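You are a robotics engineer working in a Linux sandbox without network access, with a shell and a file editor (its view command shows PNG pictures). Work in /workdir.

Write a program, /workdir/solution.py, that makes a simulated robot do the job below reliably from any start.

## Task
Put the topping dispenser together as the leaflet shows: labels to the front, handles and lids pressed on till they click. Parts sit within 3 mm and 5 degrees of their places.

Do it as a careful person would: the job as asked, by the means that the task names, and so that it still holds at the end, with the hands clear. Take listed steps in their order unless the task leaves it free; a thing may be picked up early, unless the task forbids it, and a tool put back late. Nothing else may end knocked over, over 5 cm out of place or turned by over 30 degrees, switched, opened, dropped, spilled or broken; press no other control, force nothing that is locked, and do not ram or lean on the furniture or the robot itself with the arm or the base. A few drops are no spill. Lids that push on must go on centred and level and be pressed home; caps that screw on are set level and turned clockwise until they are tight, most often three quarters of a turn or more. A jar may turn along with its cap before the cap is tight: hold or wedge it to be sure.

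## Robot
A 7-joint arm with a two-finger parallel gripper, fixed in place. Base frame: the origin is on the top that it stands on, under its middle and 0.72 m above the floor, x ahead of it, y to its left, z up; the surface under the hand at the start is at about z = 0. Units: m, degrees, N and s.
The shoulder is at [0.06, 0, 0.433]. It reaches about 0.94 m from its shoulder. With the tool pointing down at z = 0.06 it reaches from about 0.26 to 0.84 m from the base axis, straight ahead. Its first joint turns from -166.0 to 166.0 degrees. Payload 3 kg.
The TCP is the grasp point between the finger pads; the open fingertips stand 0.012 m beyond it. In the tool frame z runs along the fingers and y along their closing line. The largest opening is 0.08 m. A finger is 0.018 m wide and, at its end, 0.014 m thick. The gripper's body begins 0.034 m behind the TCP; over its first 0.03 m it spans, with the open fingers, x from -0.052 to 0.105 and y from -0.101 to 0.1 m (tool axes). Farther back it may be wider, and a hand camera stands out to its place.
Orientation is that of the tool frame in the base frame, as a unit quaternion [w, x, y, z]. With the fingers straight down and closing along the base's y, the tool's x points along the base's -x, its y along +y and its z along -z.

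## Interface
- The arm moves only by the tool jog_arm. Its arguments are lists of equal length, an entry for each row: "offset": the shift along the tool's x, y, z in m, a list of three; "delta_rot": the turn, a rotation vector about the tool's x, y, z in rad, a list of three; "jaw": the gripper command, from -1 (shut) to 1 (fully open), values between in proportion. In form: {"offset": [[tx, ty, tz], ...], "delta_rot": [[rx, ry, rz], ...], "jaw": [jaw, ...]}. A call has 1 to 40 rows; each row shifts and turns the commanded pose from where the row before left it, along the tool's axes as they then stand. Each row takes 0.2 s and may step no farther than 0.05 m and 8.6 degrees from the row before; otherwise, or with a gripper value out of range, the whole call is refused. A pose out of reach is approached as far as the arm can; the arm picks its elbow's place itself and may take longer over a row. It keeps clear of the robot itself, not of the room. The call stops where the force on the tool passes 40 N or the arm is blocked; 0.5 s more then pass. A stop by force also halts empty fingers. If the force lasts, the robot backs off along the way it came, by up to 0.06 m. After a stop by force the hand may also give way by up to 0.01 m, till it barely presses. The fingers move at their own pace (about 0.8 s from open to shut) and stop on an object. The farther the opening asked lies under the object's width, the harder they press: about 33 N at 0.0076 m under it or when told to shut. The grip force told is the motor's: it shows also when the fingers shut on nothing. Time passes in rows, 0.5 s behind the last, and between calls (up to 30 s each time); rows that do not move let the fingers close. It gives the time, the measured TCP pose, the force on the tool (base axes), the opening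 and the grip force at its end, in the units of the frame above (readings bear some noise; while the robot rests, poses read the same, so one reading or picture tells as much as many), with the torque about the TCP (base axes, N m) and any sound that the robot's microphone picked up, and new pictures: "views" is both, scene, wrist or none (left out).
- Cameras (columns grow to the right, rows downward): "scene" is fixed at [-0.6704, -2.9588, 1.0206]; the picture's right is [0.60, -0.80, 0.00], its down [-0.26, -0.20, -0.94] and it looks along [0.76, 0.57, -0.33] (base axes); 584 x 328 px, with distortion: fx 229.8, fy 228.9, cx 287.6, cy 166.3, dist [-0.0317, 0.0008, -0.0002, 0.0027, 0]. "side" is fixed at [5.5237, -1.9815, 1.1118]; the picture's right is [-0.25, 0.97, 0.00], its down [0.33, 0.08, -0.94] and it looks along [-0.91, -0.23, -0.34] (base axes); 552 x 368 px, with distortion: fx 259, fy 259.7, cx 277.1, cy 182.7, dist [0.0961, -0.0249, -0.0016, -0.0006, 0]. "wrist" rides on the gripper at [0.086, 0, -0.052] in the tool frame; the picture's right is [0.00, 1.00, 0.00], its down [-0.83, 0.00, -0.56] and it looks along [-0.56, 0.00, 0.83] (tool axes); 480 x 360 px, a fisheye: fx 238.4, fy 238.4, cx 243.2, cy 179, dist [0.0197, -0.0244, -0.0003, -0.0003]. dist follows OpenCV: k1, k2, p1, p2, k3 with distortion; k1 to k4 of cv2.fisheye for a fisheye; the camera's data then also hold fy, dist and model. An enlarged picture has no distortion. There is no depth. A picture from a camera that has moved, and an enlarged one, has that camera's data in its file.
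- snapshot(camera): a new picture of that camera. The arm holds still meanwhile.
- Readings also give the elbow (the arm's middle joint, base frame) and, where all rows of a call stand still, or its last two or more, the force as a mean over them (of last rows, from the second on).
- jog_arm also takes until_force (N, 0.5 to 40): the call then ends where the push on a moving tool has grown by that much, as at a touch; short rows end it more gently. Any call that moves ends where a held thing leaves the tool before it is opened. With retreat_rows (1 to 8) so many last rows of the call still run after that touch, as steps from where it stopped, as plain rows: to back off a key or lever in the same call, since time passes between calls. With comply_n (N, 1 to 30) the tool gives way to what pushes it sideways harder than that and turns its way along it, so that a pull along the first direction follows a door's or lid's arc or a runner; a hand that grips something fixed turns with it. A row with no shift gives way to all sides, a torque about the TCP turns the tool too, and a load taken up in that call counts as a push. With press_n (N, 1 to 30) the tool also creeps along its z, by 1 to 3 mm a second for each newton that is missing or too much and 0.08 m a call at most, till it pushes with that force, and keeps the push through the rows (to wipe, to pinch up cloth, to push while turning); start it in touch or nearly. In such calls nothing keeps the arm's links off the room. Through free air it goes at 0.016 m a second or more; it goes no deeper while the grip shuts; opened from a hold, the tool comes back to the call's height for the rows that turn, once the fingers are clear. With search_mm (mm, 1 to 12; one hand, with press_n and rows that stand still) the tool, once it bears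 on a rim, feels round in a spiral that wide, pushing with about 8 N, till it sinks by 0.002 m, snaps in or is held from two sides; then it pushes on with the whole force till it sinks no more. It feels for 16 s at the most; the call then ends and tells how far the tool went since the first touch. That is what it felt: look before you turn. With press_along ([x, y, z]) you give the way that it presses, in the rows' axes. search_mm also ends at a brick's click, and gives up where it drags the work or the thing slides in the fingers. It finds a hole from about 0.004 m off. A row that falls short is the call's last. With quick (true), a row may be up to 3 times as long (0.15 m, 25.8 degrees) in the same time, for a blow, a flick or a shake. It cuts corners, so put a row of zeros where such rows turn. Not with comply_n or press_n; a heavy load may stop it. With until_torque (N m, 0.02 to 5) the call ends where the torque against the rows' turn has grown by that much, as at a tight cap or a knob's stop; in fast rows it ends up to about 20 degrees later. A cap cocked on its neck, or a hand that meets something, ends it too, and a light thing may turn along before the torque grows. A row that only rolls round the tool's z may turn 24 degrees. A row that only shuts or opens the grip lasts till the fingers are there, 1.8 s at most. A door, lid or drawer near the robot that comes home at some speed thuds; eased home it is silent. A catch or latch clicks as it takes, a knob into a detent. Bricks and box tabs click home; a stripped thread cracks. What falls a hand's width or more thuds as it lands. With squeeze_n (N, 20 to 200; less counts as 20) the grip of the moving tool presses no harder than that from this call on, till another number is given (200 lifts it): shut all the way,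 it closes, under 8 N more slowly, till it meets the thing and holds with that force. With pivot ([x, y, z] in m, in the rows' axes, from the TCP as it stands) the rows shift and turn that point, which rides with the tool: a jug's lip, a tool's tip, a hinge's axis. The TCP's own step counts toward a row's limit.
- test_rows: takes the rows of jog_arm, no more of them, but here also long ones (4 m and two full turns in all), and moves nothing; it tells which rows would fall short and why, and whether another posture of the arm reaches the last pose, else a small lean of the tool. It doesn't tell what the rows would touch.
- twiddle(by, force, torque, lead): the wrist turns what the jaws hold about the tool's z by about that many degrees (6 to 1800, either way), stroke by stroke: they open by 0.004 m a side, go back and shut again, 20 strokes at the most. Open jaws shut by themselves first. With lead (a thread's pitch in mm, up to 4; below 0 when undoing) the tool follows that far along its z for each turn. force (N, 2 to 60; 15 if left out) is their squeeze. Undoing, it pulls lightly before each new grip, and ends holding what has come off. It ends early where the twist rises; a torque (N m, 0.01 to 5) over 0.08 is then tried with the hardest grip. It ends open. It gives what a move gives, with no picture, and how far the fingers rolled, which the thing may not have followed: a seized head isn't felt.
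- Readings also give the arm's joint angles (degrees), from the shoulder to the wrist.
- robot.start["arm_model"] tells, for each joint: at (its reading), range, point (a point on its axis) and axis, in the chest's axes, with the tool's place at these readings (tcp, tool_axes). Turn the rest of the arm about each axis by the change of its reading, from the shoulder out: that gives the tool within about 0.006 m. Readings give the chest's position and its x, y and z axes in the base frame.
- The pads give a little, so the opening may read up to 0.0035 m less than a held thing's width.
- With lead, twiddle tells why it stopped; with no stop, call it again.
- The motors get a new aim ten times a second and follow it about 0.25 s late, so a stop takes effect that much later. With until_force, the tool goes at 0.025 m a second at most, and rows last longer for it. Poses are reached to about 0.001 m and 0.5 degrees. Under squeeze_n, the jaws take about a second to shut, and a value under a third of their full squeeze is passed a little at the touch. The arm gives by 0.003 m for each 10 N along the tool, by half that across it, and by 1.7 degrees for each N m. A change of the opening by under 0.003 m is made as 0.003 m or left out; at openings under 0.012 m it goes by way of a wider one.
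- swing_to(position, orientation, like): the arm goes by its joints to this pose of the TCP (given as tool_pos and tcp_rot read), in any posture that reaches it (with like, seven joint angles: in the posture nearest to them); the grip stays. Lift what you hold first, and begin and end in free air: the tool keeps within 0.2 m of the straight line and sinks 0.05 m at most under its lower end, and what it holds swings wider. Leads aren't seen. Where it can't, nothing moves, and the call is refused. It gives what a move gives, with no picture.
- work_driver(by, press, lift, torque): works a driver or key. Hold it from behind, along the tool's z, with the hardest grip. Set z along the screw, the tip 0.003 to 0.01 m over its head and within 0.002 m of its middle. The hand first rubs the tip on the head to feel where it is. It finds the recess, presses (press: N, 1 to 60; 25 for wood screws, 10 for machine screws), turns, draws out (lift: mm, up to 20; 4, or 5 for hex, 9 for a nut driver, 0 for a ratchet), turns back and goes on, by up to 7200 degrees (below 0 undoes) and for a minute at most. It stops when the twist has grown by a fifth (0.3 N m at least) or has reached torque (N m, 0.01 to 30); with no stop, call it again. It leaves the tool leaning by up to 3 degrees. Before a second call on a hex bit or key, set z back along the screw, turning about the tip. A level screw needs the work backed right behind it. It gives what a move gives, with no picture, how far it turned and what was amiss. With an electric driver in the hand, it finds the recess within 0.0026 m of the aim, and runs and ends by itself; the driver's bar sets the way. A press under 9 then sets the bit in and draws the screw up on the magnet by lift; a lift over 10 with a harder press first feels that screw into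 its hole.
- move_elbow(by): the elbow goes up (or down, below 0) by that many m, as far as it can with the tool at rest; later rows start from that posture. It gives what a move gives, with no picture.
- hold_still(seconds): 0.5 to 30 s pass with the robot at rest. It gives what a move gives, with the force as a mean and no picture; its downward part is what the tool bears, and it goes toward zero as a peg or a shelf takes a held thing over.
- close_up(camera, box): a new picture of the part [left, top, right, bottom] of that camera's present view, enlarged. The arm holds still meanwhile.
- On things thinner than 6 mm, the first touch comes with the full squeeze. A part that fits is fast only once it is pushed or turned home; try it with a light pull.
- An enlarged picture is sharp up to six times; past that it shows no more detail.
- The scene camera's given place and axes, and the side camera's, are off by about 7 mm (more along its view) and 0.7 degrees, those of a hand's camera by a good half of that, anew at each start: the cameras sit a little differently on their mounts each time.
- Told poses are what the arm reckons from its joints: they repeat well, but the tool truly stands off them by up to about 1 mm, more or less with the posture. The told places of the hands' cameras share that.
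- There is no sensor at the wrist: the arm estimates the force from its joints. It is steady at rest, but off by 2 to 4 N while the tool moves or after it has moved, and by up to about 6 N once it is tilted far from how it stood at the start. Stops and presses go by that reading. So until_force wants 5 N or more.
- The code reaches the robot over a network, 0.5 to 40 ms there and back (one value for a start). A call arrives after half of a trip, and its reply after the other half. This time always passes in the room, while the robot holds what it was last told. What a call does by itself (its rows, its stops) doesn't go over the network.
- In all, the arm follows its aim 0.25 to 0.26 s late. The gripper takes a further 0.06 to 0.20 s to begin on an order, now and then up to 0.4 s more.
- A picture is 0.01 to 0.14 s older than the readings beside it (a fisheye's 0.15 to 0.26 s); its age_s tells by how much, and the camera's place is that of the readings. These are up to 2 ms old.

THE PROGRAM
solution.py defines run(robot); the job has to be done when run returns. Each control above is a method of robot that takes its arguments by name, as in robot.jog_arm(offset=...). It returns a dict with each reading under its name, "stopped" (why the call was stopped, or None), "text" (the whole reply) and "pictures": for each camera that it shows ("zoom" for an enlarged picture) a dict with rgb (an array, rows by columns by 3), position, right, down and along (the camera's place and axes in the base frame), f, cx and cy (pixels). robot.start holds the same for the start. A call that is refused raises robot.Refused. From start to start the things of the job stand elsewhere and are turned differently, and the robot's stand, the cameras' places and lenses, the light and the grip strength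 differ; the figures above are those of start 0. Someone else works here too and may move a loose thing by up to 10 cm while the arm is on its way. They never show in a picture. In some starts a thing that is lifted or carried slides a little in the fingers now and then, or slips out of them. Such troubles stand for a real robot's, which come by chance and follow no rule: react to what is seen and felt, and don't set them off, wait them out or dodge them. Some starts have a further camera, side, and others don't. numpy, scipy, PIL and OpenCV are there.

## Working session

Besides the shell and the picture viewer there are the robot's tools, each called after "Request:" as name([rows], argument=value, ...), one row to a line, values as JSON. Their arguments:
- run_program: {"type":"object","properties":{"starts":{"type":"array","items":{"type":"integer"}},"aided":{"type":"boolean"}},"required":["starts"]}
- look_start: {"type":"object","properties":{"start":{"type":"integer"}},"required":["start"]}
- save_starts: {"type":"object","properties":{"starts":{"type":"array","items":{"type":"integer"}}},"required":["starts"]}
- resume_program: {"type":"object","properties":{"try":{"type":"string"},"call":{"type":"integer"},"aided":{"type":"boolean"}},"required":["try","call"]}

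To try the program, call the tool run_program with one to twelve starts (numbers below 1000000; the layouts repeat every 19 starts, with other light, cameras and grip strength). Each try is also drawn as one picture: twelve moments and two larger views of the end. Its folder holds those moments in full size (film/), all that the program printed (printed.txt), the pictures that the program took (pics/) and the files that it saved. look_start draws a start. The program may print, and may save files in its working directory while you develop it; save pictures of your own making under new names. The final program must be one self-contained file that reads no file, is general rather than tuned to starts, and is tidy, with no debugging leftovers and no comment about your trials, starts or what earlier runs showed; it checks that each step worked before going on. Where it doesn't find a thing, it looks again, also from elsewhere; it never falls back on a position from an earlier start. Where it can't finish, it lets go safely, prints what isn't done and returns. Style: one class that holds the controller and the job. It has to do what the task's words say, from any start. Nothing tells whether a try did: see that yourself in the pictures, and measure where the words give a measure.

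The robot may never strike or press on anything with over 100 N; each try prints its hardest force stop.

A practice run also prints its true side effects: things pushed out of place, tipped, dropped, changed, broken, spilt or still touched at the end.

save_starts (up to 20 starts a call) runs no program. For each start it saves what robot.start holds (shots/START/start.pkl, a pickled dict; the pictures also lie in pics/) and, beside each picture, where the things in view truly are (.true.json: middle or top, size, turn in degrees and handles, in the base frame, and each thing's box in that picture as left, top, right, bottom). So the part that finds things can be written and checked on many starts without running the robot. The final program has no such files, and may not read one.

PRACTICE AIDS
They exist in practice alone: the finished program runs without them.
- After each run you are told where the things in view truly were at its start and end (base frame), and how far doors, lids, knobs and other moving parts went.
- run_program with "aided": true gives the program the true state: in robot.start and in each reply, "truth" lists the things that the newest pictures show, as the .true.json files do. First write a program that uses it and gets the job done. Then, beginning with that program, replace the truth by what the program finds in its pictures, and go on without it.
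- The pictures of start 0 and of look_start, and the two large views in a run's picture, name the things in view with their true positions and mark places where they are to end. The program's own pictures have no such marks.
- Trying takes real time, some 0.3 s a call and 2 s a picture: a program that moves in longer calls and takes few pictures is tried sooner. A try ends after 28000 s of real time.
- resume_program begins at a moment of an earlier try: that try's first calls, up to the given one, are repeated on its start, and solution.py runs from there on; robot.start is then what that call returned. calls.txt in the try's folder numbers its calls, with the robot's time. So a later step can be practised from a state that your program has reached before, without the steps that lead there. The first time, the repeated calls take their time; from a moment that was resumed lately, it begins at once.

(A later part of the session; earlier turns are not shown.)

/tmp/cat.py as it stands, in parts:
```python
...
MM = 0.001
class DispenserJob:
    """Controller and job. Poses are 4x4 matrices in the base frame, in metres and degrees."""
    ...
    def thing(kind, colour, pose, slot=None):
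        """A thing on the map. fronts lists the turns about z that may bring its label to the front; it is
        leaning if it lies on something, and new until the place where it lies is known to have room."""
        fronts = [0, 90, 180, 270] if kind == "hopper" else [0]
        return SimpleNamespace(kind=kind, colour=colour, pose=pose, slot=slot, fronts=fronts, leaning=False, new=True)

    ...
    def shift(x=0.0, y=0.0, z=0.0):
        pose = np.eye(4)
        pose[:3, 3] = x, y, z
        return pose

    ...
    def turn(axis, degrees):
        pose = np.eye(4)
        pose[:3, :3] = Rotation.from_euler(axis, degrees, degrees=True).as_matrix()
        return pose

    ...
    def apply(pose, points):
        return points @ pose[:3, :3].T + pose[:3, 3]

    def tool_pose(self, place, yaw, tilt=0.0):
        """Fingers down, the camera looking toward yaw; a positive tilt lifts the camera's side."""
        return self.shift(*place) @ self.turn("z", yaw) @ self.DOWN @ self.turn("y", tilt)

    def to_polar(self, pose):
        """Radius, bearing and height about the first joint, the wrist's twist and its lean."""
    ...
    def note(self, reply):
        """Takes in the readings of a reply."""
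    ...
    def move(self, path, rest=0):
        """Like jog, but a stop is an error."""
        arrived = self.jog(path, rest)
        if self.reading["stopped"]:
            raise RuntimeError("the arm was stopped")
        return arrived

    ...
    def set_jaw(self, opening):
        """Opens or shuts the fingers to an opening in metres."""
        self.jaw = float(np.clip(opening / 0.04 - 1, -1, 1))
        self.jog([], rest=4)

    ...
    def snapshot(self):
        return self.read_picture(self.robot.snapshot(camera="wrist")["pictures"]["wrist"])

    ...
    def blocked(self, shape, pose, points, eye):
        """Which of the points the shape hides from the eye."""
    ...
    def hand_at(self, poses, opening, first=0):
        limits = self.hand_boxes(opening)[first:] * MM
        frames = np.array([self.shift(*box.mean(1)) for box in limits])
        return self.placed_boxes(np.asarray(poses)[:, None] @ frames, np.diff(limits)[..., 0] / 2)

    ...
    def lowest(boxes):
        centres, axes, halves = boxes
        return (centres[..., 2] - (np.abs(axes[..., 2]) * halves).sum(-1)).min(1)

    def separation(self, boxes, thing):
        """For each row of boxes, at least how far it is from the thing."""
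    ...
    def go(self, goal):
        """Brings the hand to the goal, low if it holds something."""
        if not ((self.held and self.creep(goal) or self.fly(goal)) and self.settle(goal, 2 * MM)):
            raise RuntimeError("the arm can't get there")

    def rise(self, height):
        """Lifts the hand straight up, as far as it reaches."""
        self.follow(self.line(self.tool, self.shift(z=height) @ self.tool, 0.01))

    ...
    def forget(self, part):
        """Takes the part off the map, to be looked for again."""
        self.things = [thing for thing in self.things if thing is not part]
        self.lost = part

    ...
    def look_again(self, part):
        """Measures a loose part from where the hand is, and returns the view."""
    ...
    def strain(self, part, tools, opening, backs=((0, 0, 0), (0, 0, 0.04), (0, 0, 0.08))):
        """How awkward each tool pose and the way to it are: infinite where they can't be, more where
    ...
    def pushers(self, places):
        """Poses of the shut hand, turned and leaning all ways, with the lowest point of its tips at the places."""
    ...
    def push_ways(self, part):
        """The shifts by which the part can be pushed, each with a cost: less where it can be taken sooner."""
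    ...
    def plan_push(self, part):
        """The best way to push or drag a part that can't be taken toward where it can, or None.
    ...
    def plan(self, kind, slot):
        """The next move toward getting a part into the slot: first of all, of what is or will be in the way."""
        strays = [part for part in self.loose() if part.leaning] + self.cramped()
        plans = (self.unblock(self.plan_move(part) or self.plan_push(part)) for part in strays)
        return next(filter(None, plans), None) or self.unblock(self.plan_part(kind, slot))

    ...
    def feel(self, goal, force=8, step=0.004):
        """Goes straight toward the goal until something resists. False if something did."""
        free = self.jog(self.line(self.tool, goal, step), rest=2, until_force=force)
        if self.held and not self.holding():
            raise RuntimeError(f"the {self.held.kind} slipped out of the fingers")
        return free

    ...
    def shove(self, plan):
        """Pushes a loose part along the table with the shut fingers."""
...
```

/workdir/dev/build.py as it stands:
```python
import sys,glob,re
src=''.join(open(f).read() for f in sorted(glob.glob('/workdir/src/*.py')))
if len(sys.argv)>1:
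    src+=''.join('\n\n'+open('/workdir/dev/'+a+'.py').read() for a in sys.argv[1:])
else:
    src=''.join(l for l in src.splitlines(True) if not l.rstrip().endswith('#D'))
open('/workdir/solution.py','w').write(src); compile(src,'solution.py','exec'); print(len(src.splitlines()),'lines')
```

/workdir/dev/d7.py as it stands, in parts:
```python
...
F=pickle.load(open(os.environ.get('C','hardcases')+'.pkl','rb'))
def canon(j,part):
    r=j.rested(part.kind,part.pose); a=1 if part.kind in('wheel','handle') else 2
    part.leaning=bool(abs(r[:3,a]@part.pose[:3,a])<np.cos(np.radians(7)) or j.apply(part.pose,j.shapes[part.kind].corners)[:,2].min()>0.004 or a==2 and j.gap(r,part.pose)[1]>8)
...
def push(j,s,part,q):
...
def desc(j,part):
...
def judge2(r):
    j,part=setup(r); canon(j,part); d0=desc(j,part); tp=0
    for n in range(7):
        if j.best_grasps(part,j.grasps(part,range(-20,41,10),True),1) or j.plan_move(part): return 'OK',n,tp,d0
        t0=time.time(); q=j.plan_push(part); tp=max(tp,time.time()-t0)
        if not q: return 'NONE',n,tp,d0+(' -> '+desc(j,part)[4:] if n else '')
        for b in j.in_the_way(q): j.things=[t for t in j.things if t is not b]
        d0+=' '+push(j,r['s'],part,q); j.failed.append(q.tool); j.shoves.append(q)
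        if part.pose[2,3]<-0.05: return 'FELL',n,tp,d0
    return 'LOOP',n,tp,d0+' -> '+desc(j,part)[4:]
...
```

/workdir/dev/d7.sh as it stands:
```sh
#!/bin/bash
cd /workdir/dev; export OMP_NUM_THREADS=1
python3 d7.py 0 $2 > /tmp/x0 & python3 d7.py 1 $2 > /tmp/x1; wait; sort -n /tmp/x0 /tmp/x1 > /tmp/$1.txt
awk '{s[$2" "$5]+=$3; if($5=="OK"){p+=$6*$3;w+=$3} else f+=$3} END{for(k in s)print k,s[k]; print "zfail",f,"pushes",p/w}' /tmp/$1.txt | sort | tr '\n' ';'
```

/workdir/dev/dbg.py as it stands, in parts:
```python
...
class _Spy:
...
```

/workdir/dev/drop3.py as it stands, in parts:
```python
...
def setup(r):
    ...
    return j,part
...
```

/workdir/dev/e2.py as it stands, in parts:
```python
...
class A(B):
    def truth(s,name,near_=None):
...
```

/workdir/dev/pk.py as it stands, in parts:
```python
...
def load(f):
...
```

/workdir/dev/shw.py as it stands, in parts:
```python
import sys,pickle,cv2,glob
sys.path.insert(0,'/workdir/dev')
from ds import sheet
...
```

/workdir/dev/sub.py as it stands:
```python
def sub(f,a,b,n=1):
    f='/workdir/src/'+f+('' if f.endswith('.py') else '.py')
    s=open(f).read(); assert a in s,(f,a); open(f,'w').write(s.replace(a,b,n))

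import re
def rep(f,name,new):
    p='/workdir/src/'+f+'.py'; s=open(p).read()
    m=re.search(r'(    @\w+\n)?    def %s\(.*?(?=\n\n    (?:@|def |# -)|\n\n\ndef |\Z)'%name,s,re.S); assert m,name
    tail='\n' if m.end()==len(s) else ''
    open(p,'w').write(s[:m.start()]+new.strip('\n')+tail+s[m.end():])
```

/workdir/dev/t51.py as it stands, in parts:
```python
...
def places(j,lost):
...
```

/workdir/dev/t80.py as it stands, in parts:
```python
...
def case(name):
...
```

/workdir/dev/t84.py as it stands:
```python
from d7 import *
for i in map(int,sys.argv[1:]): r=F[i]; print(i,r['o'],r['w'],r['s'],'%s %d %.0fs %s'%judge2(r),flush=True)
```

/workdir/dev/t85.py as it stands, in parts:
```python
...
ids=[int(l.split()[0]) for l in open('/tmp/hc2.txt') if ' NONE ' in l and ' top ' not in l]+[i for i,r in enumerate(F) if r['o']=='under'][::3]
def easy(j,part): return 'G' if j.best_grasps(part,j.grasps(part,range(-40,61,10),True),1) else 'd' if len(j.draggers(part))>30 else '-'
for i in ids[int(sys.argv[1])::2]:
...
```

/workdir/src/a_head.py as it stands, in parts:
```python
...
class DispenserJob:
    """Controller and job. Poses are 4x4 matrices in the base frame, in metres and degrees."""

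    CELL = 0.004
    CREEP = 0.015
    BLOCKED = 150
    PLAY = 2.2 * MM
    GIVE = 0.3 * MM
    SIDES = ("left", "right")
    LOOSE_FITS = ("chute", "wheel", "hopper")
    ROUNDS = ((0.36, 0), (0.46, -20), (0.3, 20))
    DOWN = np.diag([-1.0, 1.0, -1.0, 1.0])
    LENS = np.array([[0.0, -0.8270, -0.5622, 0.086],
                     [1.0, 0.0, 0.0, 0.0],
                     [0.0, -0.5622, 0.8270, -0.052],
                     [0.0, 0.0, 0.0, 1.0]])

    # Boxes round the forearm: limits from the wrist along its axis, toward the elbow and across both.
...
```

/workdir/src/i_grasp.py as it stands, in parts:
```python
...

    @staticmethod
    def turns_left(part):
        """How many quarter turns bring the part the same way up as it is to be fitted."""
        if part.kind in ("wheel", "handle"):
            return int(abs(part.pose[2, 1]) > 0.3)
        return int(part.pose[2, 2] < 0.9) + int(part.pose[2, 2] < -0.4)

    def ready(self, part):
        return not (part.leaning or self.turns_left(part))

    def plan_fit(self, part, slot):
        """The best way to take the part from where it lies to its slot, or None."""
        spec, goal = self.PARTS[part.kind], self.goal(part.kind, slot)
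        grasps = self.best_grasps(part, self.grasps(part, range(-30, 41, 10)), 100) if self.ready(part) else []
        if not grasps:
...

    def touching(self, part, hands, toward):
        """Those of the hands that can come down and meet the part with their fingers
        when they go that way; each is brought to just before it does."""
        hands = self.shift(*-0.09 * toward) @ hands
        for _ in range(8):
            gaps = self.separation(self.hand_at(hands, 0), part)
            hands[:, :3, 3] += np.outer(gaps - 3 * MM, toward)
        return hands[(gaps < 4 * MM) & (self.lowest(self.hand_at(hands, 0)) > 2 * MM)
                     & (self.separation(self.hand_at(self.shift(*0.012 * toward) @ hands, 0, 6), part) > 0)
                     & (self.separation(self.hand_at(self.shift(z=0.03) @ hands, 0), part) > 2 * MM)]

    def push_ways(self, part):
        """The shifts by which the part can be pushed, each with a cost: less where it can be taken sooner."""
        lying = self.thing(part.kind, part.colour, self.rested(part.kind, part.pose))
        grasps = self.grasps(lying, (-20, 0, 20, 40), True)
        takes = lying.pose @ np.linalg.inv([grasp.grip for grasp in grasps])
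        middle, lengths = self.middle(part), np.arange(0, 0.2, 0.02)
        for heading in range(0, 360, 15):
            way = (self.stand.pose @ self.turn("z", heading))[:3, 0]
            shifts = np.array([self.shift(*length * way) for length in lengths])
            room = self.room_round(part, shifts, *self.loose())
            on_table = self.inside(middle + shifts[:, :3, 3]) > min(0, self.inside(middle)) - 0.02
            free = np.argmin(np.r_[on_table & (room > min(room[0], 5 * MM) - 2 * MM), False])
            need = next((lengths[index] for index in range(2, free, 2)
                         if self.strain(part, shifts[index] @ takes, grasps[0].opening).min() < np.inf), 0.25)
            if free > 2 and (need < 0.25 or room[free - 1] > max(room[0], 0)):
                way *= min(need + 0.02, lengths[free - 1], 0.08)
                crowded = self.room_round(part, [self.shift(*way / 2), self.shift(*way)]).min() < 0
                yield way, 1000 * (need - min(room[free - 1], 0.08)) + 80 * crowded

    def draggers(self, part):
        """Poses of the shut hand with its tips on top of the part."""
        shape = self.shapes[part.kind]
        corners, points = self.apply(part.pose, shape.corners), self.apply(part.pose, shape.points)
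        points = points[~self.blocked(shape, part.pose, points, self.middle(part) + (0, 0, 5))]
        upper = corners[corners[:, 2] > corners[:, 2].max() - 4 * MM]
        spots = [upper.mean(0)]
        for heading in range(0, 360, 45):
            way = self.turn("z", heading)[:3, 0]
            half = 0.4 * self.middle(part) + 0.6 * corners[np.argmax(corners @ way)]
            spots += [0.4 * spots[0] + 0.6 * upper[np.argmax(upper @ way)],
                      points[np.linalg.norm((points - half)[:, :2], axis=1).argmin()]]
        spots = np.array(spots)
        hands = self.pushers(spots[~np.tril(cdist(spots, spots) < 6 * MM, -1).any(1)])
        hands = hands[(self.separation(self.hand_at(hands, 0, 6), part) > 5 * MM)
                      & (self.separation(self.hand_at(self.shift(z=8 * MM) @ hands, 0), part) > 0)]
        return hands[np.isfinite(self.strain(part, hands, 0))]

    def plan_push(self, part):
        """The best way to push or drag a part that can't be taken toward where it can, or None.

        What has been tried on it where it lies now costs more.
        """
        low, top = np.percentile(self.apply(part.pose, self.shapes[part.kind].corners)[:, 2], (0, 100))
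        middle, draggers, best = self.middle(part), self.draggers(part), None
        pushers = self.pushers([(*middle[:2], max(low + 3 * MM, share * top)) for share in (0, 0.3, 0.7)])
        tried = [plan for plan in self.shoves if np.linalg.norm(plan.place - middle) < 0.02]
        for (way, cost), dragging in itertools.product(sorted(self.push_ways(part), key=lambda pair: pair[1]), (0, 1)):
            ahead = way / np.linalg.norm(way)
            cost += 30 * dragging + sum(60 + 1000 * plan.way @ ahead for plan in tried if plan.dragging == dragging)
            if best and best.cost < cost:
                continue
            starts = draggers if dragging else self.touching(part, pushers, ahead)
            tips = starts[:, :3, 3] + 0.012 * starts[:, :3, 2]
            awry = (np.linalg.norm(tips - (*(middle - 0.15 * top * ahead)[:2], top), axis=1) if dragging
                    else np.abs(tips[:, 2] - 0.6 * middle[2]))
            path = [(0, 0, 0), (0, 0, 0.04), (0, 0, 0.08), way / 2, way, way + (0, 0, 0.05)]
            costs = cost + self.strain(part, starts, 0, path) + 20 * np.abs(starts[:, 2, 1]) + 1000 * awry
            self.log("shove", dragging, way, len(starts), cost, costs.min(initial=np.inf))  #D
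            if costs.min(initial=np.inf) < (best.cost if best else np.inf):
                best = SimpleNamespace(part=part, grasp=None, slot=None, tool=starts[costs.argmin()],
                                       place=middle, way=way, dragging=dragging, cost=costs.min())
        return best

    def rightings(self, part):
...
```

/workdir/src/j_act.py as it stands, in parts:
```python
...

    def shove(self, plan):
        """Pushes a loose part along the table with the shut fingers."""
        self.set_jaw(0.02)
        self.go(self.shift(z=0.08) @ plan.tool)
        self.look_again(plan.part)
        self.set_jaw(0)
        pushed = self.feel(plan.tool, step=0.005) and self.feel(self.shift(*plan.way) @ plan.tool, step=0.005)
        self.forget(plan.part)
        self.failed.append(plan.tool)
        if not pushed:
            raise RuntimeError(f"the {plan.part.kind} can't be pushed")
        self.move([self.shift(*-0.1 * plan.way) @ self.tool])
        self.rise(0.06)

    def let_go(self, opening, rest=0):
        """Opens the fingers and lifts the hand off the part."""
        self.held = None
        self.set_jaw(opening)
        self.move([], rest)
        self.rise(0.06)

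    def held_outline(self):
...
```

```bash
cd /workdir/dev; cat > /tmp/ed.py <<'E'
import sys; sys.path.insert(0,'/workdir/dev')
from sub import *
rep('j_act','shove','''    def shove(self, plan):
        """Moves a loose part along the table with the shut fingers: from behind, or by pressing on it lightly."""
        part = plan.part
        self.set_jaw(0.02)
        self.go(self.shift(z=0.08) @ plan.tool)
        self.look_again(part)
        self.set_jaw(0)
        self.shoves.append(plan)
        tool = self.shift(*self.middle(part) - plan.place) @ plan.tool
        there = self.feel(self.shift(z=0.01 * plan.dragging) @ tool, step=0.005)
        if there and plan.dragging and not self.feel(self.shift(z=-8 * MM) @ tool, 6, 0.002):
            self.move([self.shift(z=-1.2 * MM) @ self.tool], rest=3)
        self.log("shoving", there, plan.dragging, plan.way, self.delta(tool, self.tool), self.force, self.truth(part))  #D
        moved = there and self.feel(self.shift(*plan.way) @ self.tool, 8 + 2 * plan.dragging, 0.005)
        self.forget(part)
        if not moved:
            raise RuntimeError(f"the {part.kind} can't be pushed")
        part.pose = self.shift(*plan.way / 2) @ part.pose
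        self.move([self.shift(*-0.05 * plan.way + (0, 0, 4 * MM)) @ self.tool])
        self.rise(0.06)
''')
rep('i_grasp','draggers','''    def draggers(self, part):
        """The poses that the shut hand can take with its tips on top of the part."""
        shape, middle = self.shapes[part.kind], self.middle(part)
        corners, edges = self.apply(part.pose, shape.corners), self.apply(part.pose, shape.points)
        edges = edges[~self.blocked(shape, part.pose, edges, middle + (0, 0, 5))]
        upper = corners[corners[:, 2] > corners[:, 2].max() - 4 * MM]
        spots = [upper.mean(0)]
        for heading in range(0, 360, 45):
            way = self.turn("z", heading)[:3, 0]
            aside = 0.4 * middle + 0.6 * corners[np.argmax(corners @ way)]
            spots += [0.4 * spots[0] + 0.6 * upper[np.argmax(upper @ way)],
                      edges[np.linalg.norm((edges - aside)[:, :2], axis=1).argmin()]]
        hands = self.fingertips(np.array(spots)[~np.tril(cdist(spots, spots) < 6 * MM, -1).any(1)])
        hands = hands[(self.separation(self.hand_at(hands, 0, 6), part) > 5 * MM)
                      & (self.separation(self.hand_at(self.shift(z=8 * MM) @ hands, 0), part) > 0)]
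        return hands[np.isfinite(self.strain(part, hands, 0))]
''')
rep('i_grasp','pushers','''    def fingertips(self, places):
        """Poses of the shut hand, turned and leaning all ways, with the lowest point of its tips at the places."""
        turns = itertools.product(range(0, 360, 30), range(-45, 61, 15), (0, -25, 25))
        hands = self.stand.pose @ [self.tool_pose((0, 0, 0), yaw, tilt) @ self.turn("x", roll)
                                   for yaw, tilt, roll in turns]
        tips = -(5 * hands[:, 2, :3]).clip(-1, 1) * (9.5 * MM, 15 * MM, 12 * MM)
        hands[:, :3, 3] = -np.einsum("nij,nj->ni", hands[:, :3, :3], tips)
        return np.vstack([self.shift(*place) @ hands for place in places])
''')
rep('i_grasp','touching','''    def pushers(self, part, ahead):
        """Poses of the shut hand with its tips just behind the part, at several heights, to push it ahead."""
        low, top = np.percentile(self.apply(part.pose, self.shapes[part.kind].corners)[:, 2], (0, 100))
        behind = (self.middle(part) - 0.09 * ahead)[:2]
        hands = self.fingertips([(*behind, max(low + 3 * MM, share * top)) for share in (0, 0.3, 0.7)])
        for _ in range(8):
            gaps = self.separation(self.hand_at(hands, 0), part)
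            hands[:, :3, 3] += np.outer(gaps - 3 * MM, ahead)
        return hands[(gaps < 4 * MM) & (self.lowest(self.hand_at(hands, 0)) > 2 * MM)
                     & (self.separation(self.hand_at(self.shift(*0.012 * ahead) @ hands, 0, 6), part) > 0)
                     & (self.separation(self.hand_at(self.shift(z=0.03) @ hands, 0), part) > 2 * MM)]
''')
rep('i_grasp','plan_push','''    def plan_push(self, part):
        """The best way to push or drag a part that can't be taken toward where it can, or None.

        What has been tried on it where it lies now costs more.
        """
        middle, draggers, best = self.middle(part), self.draggers(part), None
        top = self.apply(part.pose, self.shapes[part.kind].corners)[:, 2].max()
        tried = [plan for plan in self.shoves if np.linalg.norm(plan.place - middle) < 0.02]
        ways = sorted(self.push_ways(part), key=lambda pair: pair[1])
        for (way, cost), dragging in itertools.product(ways, (False, True)):
            ahead, limit = way / np.linalg.norm(way), best.cost if best else np.inf
            cost += 30 * dragging + sum(60 + 1000 * plan.way @ ahead for plan in tried if plan.dragging == dragging)
            if cost > limit:
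                continue
            starts = draggers if dragging else self.pushers(part, ahead)
            tips = starts[:, :3, 3] + 0.012 * starts[:, :3, 2]
            awry = (np.linalg.norm(tips - (*(middle - 0.15 * top * ahead)[:2], top), axis=1) if dragging
                    else np.abs(tips[:, 2] - 0.6 * middle[2]))
            path = [(0, 0, 0), (0, 0, 0.04), (0, 0, 0.08), way / 2, way, way + (0, 0, 0.05)]
            costs = cost + self.strain(part, starts, 0, path) + 20 * np.abs(starts[:, 2, 1]) + 1000 * awry
            if costs.min(initial=np.inf) < limit:
                self.log("shove", dragging, way, len(starts), cost, costs.min())  #D
                best = SimpleNamespace(part=part, grasp=None, slot=None, tool=starts[costs.argmin()],
                                       place=middle, way=way, dragging=dragging, cost=costs.min())
        return best
''')
sub('i_grasp','''"""The shifts by which the part can be pushed, each''','''"""The shifts by which the part can be slid, each''')
E
python3 /tmp/ed.py; sed -i 's/j.failed.append(q.tool); j.shoves/j.shoves/' d7.py; export OMP_NUM_THREADS=1 M=4,0.3,0.00005,0.005,1; cat > t86.py <<'E'
from t80 import *
j,part=case('1013'); j.log=print; t0=time.time(); q=j.plan_push(part); print(time.time()-t0, q and (q.way,q.dragging,j.to_polar(q.tool)))
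E
python3 t86.py; python3 t84.py 8 73 79 2>&1 | cut -c1-150
```

```text
55 [ 0.26 -0.15  0.  ]
shove True [ 0.02 -0.08  0.  ] 15 30.0 85.40941082758742
5.659456968307495 (array([ 0.02, -0.08,  0.  ]), True, array([  0.16, -28.78,   0.11, -60.1 , -14.95,  61.26]))
8 ok 8 1 OK 1 4s chu - 74,-117,28 ax 0.5,-0.9,-0.0 r0.24 sta7 lea27 D58/60
73 robot 2 5 OK 1 5s chu - -196,86,28 ax -1.0,0.3,-0.0 r0.20 rob27 sta52 D74/80
79 robot 2 5 LOOP 6 8s hop - -196,105,28 ax -0.9,0.4,-0.0 r0.19 rob2 sta54 D1/80 D3/80 D3/80 D3/80 D6/80 D0/80 D5/80 -> - -241,115,28 ax -0.9,0.4,0.0 
```

```bash
cd /workdir/dev; export OMP_NUM_THREADS=1 M=4,0.3,0.00005,0.005,1; cat > t87.py <<'E'
from d7 import *
for i in map(int,sys.argv[1:]):
    r=F[i]; j,part=setup(r); canon(j,part); print(i,desc(j,part))
    D=j.draggers(part); low=lambda T:j.apply(T,-(5*T[2,:3]).clip(-1,1)*(0.0095,0.015,0.012))
    sp=np.array([j.apply(np.linalg.inv(part.pose),low(T))*1000 for T in D]).round(); u,c=np.unique(sp,axis=0,return_counts=True); print([(tuple(a.astype(int).tolist()),int(b)) for a,b in zip(u,c)],'up',part.pose[2,:3])
    for n in range(2):
        q=j.plan_push(part); P=part.pose
        print('  spot',j.apply(np.linalg.inv(P),low(q.tool))*1000,'way',q.way@P[:3,:3]*1000,'toolz',q.tool[:3,2]@P[:3,:3],'tooly',q.tool[:3,1]@P[:3,:3],push(j,r['s'],part,q)); j.shoves.append(q)
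E
python3 t87.py 79 182
```

```text
79 hop - -196,105,28 ax -0.9,0.4,-0.0 r0.19 rob2 sta54
[((-17, 28, 71), 2), ((-15, 26, 14), 1), ((0, 27, 35), 14), ((15, 26, 14), 16), ((17, 28, 20), 19), ((17, 28, 71), 29), ((28, 28, 24), 2), ((28, 28, 25), 35), ((28, 28, 76), 36)] up [-0.  1. -0.]
  spot [16.8  27.57 71.  ] way [75.18  0.   27.35] toolz [-0.76 -0.64 -0.11] tooly [-0.11  0.3  -0.95] D1/80
  spot [16.8  27.57 71.  ] way [74.7   0.   28.64] toolz [-0.76 -0.64 -0.13] tooly [-0.1   0.3  -0.95] D3/80
182 chu - -160,51,28 ax -0.5,0.9,-0.0 r0.21 sta16 rob44
[((-28, -18, 28), 8), ((-28, -17, 39), 8), ((-28, 0, 56), 6), ((-28, 17, 39), 16), ((-28, 17, 73), 9), ((-28, 18, 28), 23), ((-28, 28, 68), 15), ((-22, -9, 18), 10), ((-22, 9, 18), 20)] up [-1. -0. -0.]
  spot [-28.    17.68  28.  ] way [ -0.    76.92 -21.97] toolz [ 0.88 -0.    0.48] tooly [-0.41 -0.54  0.74] D-2/80
  spot [-28.    16.8   39.16] way [ -0.    76.25 -24.2 ] toolz [0.88 0.01 0.48] tooly [-0.41 -0.51  0.75] D-7/80
```

```bash
cd /workdir/dev; cat > /tmp/ed.py <<'E'
import sys; sys.path.insert(0,'/workdir/dev')
from sub import *
rep('i_grasp','fingertips','''    @staticmethod
    def tips(hands):
        """The lowest point of the shut fingers at each of the poses."""
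        ends = -(5 * hands[:, 2, :3]).clip(-1, 1) * (9.5 * MM, 15 * MM, 12 * MM)
        return hands[:, :3, 3] + np.einsum("nij,nj->ni", hands[:, :3, :3], ends)

    def fingertips(self, places):
        """Poses of the shut hand, turned and leaning all ways, with its tips at the places."""
        turns = itertools.product(range(0, 360, 30), range(-45, 61, 15), (0, -25, 25))
        hands = self.stand.pose @ [self.tool_pose((0, 0, 0), yaw, tilt) @ self.turn("x", roll)
                                   for yaw, tilt, roll in turns]
        hands[:, :3, 3] -= self.tips(hands)
        return np.vstack([self.shift(*place) @ hands for place in places])
''')
sub('i_grasp','''    def push_ways(self''','''    def tipping(self, part, tips, ahead):
        """How far the force of tips that drag the part ahead falls outside of what it stands on."""
        corners = self.apply(part.pose, self.shapes[part.kind].corners)
        base = corners if part.leaning else corners[corners[:, 2] < 3 * MM]
        sides = np.array([self.turn("z", heading)[:3, 0] for heading in range(0, 360, 15)])
        return (((tips + self.FRICTION * tips[:, 2:] * ahead)[:, None] - base) @ sides.T).min(1).max(1)

    def push_ways(self''')
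sub('i_grasp','''        top = self.apply(part.pose, self.shapes[part.kind].corners)[:, 2].max()
        tried =''','''        tried =''')
sub('i_grasp','''            tips = starts[:, :3, 3] + 0.012 * starts[:, :3, 2]
            awry = (np.linalg.norm(tips - (*(middle - 0.15 * top * ahead)[:2], top), axis=1) if dragging
                    else np.abs(tips[:, 2] - 0.6 * middle[2]))
''','''            awry = (0.06 * np.logaddexp(0, self.tipping(part, self.tips(starts), ahead) / (5 * MM) + 1) if dragging
                    else np.abs(self.tips(starts)[:, 2] - 0.6 * middle[2]))
''')
sub('i_grasp','cost += 30 * dragging + sum(','cost += sum(')
sub('a_head','    GIVE = 0.3 * MM\n','    GIVE = 0.3 * MM\n    FRICTION = 0.3\n')
E
python3 /tmp/ed.py; export OMP_NUM_THREADS=1 M=4,0.3,0.00005,0.005,1; python3 t87.py 79 182 | grep -v "^\["; python3 t86.py
(./d7.sh hc3 /tmp/skip.txt > /tmp/hc3.sum 2>&1; echo; cat /tmp/hc3.sum;  grep -v " OK " /tmp/hc3.txt | grep -v -E "NONE 0|top" | cut -d' ' -f1,3,4,5,8- | sort -k4,5 -k2,2nr | cut -c1-170; echo regress; join <(awk '{print $1,$5}' /tmp/hc0.txt | sort) <(awk '{print $1,$5}' /tmp/hc3.txt | sort) | awk '$2=="OK" && $3!="OK"' | tr '\n' ';'; awk '$5=="OK"{s[$6]+=$3} END{for(k in s) printf "%s:%s ",k,s[k]}' /tmp/hc3.txt ) > /tmp/out2.txt 2>&1
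```

```text
79 hop - -196,105,28 ax -0.9,0.4,-0.0 r0.19 rob2 sta54
  spot [ 0.   26.93 35.  ] way [51.43  0.   61.28] toolz [-0.61 -0.78  0.13] tooly [-0.62  0.37 -0.69] D76/80
  spot [-16.8   27.57  71.  ] way [57.27  0.   17.9 ] toolz [-0.89 -0.45 -0.06] tooly [ 0.18 -0.21 -0.96] D49/59
182 chu - -160,51,28 ax -0.5,0.9,-0.0 r0.21 sta16 rob44
  spot [-28.   -0.   55.9] way [ -0.    76.92 -21.97] toolz [ 0.88 -0.    0.48] tooly [-0.41 -0.54  0.74] D71/80
  spot [-28.    0.   55.9] way [ -0.    34.46 -49.12] toolz [ 0.78 -0.03  0.62] tooly [-0.37 -0.83  0.42] D57/60
55 [ 0.26 -0.15  0.  ]
shove True [ 0.02 -0.08  0.  ] 15 0.0 288.7599484476352
shove True [ 0.06 -0.06  0.  ] 15 54.059838585241785 221.38109952029822
5.414604187011719 (array([ 0.06, -0.06,  0.  ]), True, array([  0.13, -28.24,   0.11, -15.22,   0.  ,  60.  ]))
Still running in the background as job /tmp/bash_jobs.1000/6a6e05067649 (pid 13104).
```

```bash
sleep 120; cat /tmp/out2.txt
```

```text
(no output)
```

```bash
cd /workdir/dev; cat > mkres.py <<'E'
# writes dev/res.py: a run() that takes up the job in a resumed try, with the map of dbg run r at picture n
import sys,pickle,base64,glob
r,n=sys.argv[1],int(sys.argv[2]); d=glob.glob('/workdir/runs/%s_start%s'%tuple(r.split('_')))[0]
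S=pickle.load(open(d+'/start.pkl','rb')); D=pickle.load(open(d+'/d%03d.pkl'%n,'rb')); D0=pickle.load(open(d+'/d014.pkl','rb'))
S={k:v for k,v in S.items() if k not in('pictures','truth')}
data=dict(S=S,mount=D['mount'].tolist(),things=[(k,c,P.tolist(),s) for k,c,P,s,h in D['things'] if s is not None or k in('robot','stand','leaflet')],table=[P[:2,3].tolist() for k,c,P,s,h in D0['things'] if k not in('robot','leaflet')])
open('res.py','w').write('''_DATA=_pickle.loads(%r)
def run(robot):
    spy=_Spy(robot); now=robot.snapshot(camera='wrist'); spy.start=dict(_DATA['S'],pictures=now['pictures']); _pickle.dump(spy.start,open('start.pkl','wb'))
    j=DispenserJob(spy); j.jaw=robot.start['grip_width']/0.04-1; j.note(robot.start); j.mount=np.array(_DATA['mount'])
    j.things=[j.thing(k,c,np.array(P),s) for k,c,P,s in _DATA['things']]; j.stand=j.things[1]; j.stand_known=True; j.table+=[np.array(p) for p in _DATA['table']]
    try: j.set_jaw(0.014); j.run()
    except Exception:
        import traceback; traceback.print_exc()
'''%pickle.dumps(data))
print([(k,s) for k,c,P,s in data['things']])
E
python3 mkres.py 045_1013 55; tail -1 ../runs/044_start1013/calls.txt; sleep 200; cat /tmp/out2.txt
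```

```text
[('robot', None), ('stand', None), ('leaflet', None), ('wheel', 1), ('wheel', 0), ('chute', 0), ('chute', 1), ('handle', 1), ('handle', 0)]
458 873.5 s jog_arm
```

```bash
wc -l /tmp/x0 /tmp/x1; cd /workdir; python3 dev/build.py dbg res
```

```text
   77 /tmp/x0
   81 /tmp/x1
  158 total
2387 lines
```

Request:
resume_program(try="044_start1013", call=458, aided=true)

```text
start 1013: the program ran to its end; ended at 1399 s after 296 calls; force stops 0; side effects: none; picture: runs/051_start1013/film.png
truly, at the start (base frame, m): dispenser stand middle [0.378, -0.001, 0.053], turned -133.0 degrees; chute middle [0.254, -0.282, 0.042], turned -74.0 degrees; paddle wheel middle [0.389, -0.301, 0.018], turned 99.0 degrees; green hopper middle [0.576, 0.063, 0.048], turned 48.0 degrees; chute middle [0.454, -0.114, 0.042], turned -105.0 degrees; paddle wheel middle [0.578, -0.044, 0.018], turned 153.0 degrees; orange hopper middle [0.225, -0.107, 0.048], turned -105.0 degrees; dispenser handle middle [0.475, -0.247, 0.01], turned 27.0 degrees; hopper lid middle [0.33, -0.378, 0.013], turned 31.0 degrees; dispenser handle middle [0.536, -0.184, 0.01], turned -114.0 degrees; hopper lid middle [0.793, 0.062, 0.013], turned 61.0 degrees
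truly, at the end (base frame, m): dispenser stand middle [0.378, -0.001, 0.053], turned -133.0 degrees; chute middle [0.347, -0.04, 0.119], turned -133.0 degrees; paddle wheel middle [0.343, -0.036, 0.13], turned -132.0 degrees; green hopper middle [0.414, 0.033, 0.199], turned -133.0 degrees; chute middle [0.414, 0.033, 0.119], turned -133.0 degrees; orange hopper middle [0.346, -0.04, 0.199], turned -133.0 degrees; dispenser handle middle [0.382, 0.062, 0.13], turned -132.0 degrees; hopper lid middle [0.414, 0.033, 0.252], turned -43.0 degrees; dispenser handle middle [0.316, -0.012, 0.13], turned -132.0 degrees; hopper lid middle [0.346, -0.04, 0.252], turned -43.0 degrees; leaflet middle [0.369, 0.307, 0.133], turned 53.0 degrees
truly, parts that move: breakfast box left inner wall turns from 90 (shut) to 0 (open) degrees: 0 at the start, 0 to 0 on the way, 0 at the end; breakfast box left wall top turns from 90 (shut) to 0 (open) degrees: 0 at the start, 0 to 0 on the way, 0 at the end; breakfast box left front ear turns from 90 (shut) to 0 (open) degrees: -0 at the start, -0 to -0 on the way, -0 at the end; breakfast box left outer wall turns from 90 (shut) to 0 (open) degrees: -0 at the start, -0 to -0 on the way, -0 at the end
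The dispenser is put together.
```

```bash
cd /workdir; cat /tmp/out2.txt | tail -20; grep -E "PLAN|shov|SHOVE|ERROR" runs/051_start1013/log.txt | cut -c1-200 | head -30; ls bak; wc -l src/*
```

```text
ok LOOP 24;ok NONE 160;ok OK 640;robot NONE 24;robot OK 50;top LOOP 16;top NONE 4;top OK 64;zfail 228 pushes 1.24138;111 8 8 LOOP chu L 77,-35,36 ax 0.5,0.9,0.0 r0.58 sta-54 lid31 D19/80 D23/80 D8/80 D3/60 P17/59 D12/80 P65/79 -> - 43,-142,31 ax 0.5,0.8,0.3 r0.48 sta23 whe35
136 8 9 LOOP hop L 66,-100,54 ax 0.1,0.7,-0.7 r0.27 lea-5 rob-1 D28/80 D0/80 D0/80 D0/80 D0/80 D0/80 D0/80 -> L 95,-101,40 ax -0.0,1.0,-0.3 r0.25 sta-2 rob-1
137 8 9 LOOP lid - -153,-61,14 ax 0.3,-0.5,-0.8 r0.48 lea3 sta25 D26/80 D1/60 D1/60 D1/60 D1/60 D1/60 D1/60 -> - -162,-22,14 ax 0.3,-0.5,-0.8 r0.51 sta22 lea35
74 8 5 NONE chu - 8,103,28 ax 1.0,-0.1,0.0 r0.35 sta7 lea11 D44/60 -> - -36,103,31 ax 0.9,-0.2,0.3 r0.31 sta3 lea16
27 8 2 NONE han L 46,-68,16 ax -0.0,0.5,-0.9 r0.29 sta-1 chu*50 D0/80 D1/79 D-15/79 -> L 30,-73,14 ax 0.0,0.3,-0.9 r0.29 sta-1 chu*49
26 2 2 NONE han - 148,-252,16 ax 0.8,0.6,-0.0 r0.11 rob9 hop40 D-7/80 -> - 159,-267,16 ax 0.8,0.6,0.0 r0.11 rob-0 sta164
2 2 0 NONE whe L 169,12,22 ax -0.7,0.7,-0.2 r0.17 rob-4 hop-1 D0/80 -> - 166,11,17 ax -0.7,0.7,0.0 r0.17 rob1 sta27
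regress
0:188 1:374 2:98 3:50 4:20 5:8 6:16  714  932 shove True [0.023 -0.077 0] 15 0 291.17
 715  932 shove True [0.042 -0.068 0] 15 15.21 251.29
 716  932 shove True [0.058 -0.055 0] 15 54.13 222.89
 716  932 PLAN hopper None move SHOVE 222.89 [0.135 -28.20 0.11 -15.26 0 60.00]
 731  956 shoving True True [0.058 -0.055 0] [0.2 1.00 -0.6 0.1 0 -0.4] [-1.88 -0.63 3.60] T[1.30 0.1 -0.5] y-179.9 t0
 761  981 shove True [0.002 -0.08 0] 27 0 310.89
 762  981 shove True [0.023 -0.077 0] 27 0 274.82
 763  981 shove True [0.042 -0.068 0] 27 16.03 235.88
 764  981 PLAN hopper None move SHOVE 235.88 [0.157 -30.57 0.112 -58.30 -14.95 61.26]
 779 1007 shoving True True [0.042 -0.068 0] [0.3 0 -5.10 0 -0.1 -0.1] [-1.98 0.8 2.26] T[4.90 -0.7 -1.50] y-180.0 t4
 818 1040 shove True [-0.014 -0.058 0] 47 76.57 209.18
 819 1040 shove True [0.002 -0.06 0] 47 89.28 179.65
 819 1040 shove True [0.017 -0.058 0] 47 97.27 174.22
 820 1040 PLAN hopper None move SHOVE 174.22 [0.155 -14.04 0.115 23.78 22.62 30.90]
 837 1070 shoving True True [0.017 -0.058 0] [0.9 0.2 -4.20 -0 0.2 0.1] [-0.31 1.61 4.20] T[-0.6 0.1 -0.5] y90.1 t0
 870 1103 PLAN hopper None move 35 66.23 [0.294 -42.78 0.08 -47.22 0 35.00]
 900 1142 PLAN hopper 1 fit 10 16.97 [0.289 -8.26 0.231 -35.20 0 10.00]
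 950 1195 PLAN hopper 0 fit 0 11.36 [0.357 5.31 0.23 -48.17 0 0]
1009 1245 PLAN lid 1 fit 10 25.61 [0.291 -8.04 0.265 10.46 0 10.00]
1093 1322 PLAN lid 0 fit 0 20.31 [0.356 5.45 0.265 -3.12 0 0]
solution_033.py
solution_044.py
src_044
src_ctx10
src_ctx11
src_ctx12
src_ctx13
src_ctx5
src_ctx6
src_ctx7
src_ctx8
src_ctx9
    72 src/a_head.py
    42 src/b_init.py
   227 src/c_geom.py
   120 src/d_shapes.py
   135 src/e_fit.py
   202 src/f_find.py
   327 src/g_plan.py
   467 src/h_look.py
   401 src/i_grasp.py
   324 src/j_act.py
  2317 total
```

```bash
cd /workdir; cat dev/mkres.py; cat dev/t80.py; ls runs | tail -40
```

```text
# writes dev/res.py: a run() that takes up the job in a resumed try, with the map of dbg run r at picture n
import sys,pickle,base64,glob
r,n=sys.argv[1],int(sys.argv[2]); d=glob.glob('/workdir/runs/%s_start%s'%tuple(r.split('_')))[0]
S=pickle.load(open(d+'/start.pkl','rb')); D=pickle.load(open(d+'/d%03d.pkl'%n,'rb')); D0=pickle.load(open(d+'/d014.pkl','rb'))
S={k:v for k,v in S.items() if k not in('pictures','truth')}
data=dict(S=S,mount=D['mount'].tolist(),things=[(k,c,P.tolist(),s) for k,c,P,s,h in D['things'] if s is not None or k in('robot','stand','leaflet')],table=[P[:2,3].tolist() for k,c,P,s,h in D0['things'] if k not in('robot','leaflet')])
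open('res.py','w').write('''_DATA=_pickle.loads(%r)
def run(robot):
    spy=_Spy(robot); now=robot.snapshot(camera='wrist'); spy.start=dict(_DATA['S'],pictures=now['pictures']); _pickle.dump(spy.start,open('start.pkl','wb'))
    j=DispenserJob(spy); j.jaw=robot.start['grip_width']/0.04-1; j.note(robot.start); j.mount=np.array(_DATA['mount'])
    j.things=[j.thing(k,c,np.array(P),s) for k,c,P,s in _DATA['things']]; j.stand=j.things[1]; j.stand_known=True; j.table+=[np.array(p) for p in _DATA['table']]
    try: j.set_jaw(0.014); j.run()
    except Exception:
        import traceback; traceback.print_exc()
'''%pickle.dumps(data))
print([(k,s) for k,c,P,s in data['things']])
from rp import *
import itertools
def case(name):
    if name=='1013':
        for n in range(1,82):
            j,_,d=rstate('045_1013',n)
            if sum(t.slot is not None for t in j.things)>=6 and not j.held: break
        part=[t for t in j.things if t.colour=='orange'][0]
        print(n,part.pose[:3,3]); part.pose=j.shift(0.203,-0.05,0)@j.turn('z',-107)
    else:
        for n in range(1,74):
            j,_,d=rstate('045_1004',n)
            if sum(t.slot is not None for t in j.things)>=6 and not j.held: break
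        part=[t for t in j.things if t.colour=='orange'][0]
        print(n,part.pose[:3,3])
    j.table+=[j.middle(t)[:2] for t in j.loose()]+list(j.apply(j.stand.pose,j.shapes['stand'].corners)[:,:2])+[(0.4,-0.3),(0.6,0.1)]
    return j,part
def why(j,part,tools,opening):
    tools=np.array(tools); things=j.others(part)
    ang,room=j.postures(tools); g=j.gaps(ang,opening,things); own=j.separation(j.hand_at(tools,opening),part)
    return room,g,own,things
if __name__=='__main__':
    j,part=case('1013')
    rows=[];tools=[]
    for w,side,tilt,off,z in itertools.product((0,1),(1,-1),range(-90,91,10),(-19,0,19),(50,80,90,98)):
        way=side*part.pose[:3,w]; p=np.zeros(3); p[1-w]=off; p[2]=z
        tools.append(j.shift(*j.apply(part.pose,p*MM))@j.turn('z',np.degrees(np.arctan2(-way[0],way[1])))@j.tool_pose((0,0,0),0,tilt)); rows.append((w,side,tilt,off,z))
    room,g,own,things=why(j,part,tools,0.07)
    print([t.kind for t in things])
    sc=np.minimum(np.minimum(room,g.min(1)*1000),own*1000)
    for i in np.argsort(-sc)[:25]: print(rows[i],'room %.0f own %.0f'%(room[i],own[i]*1000),things[g[i].argmin()].kind,'%.0f'%(g[i].min()*1000),j.to_polar(tools[i]))
040_start75
040_start76
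040_start77
040_start78
040_start79
041_start69
042_start77
043_start76
044_start1003
044_start1004
044_start1005
044_start1006
044_start1007
044_start1008
044_start1009
044_start1010
044_start1011
044_start1012
044_start1013
044_start1014
045_start1003
045_start1004
045_start1013
046_start1013
047_start1013
048_start1013
049_start80
049_start81
049_start82
049_start83
049_start84
049_start85
049_start86
049_start87
049_start88
049_start89
049_start90
049_start91
050_start17
051_start1013
```

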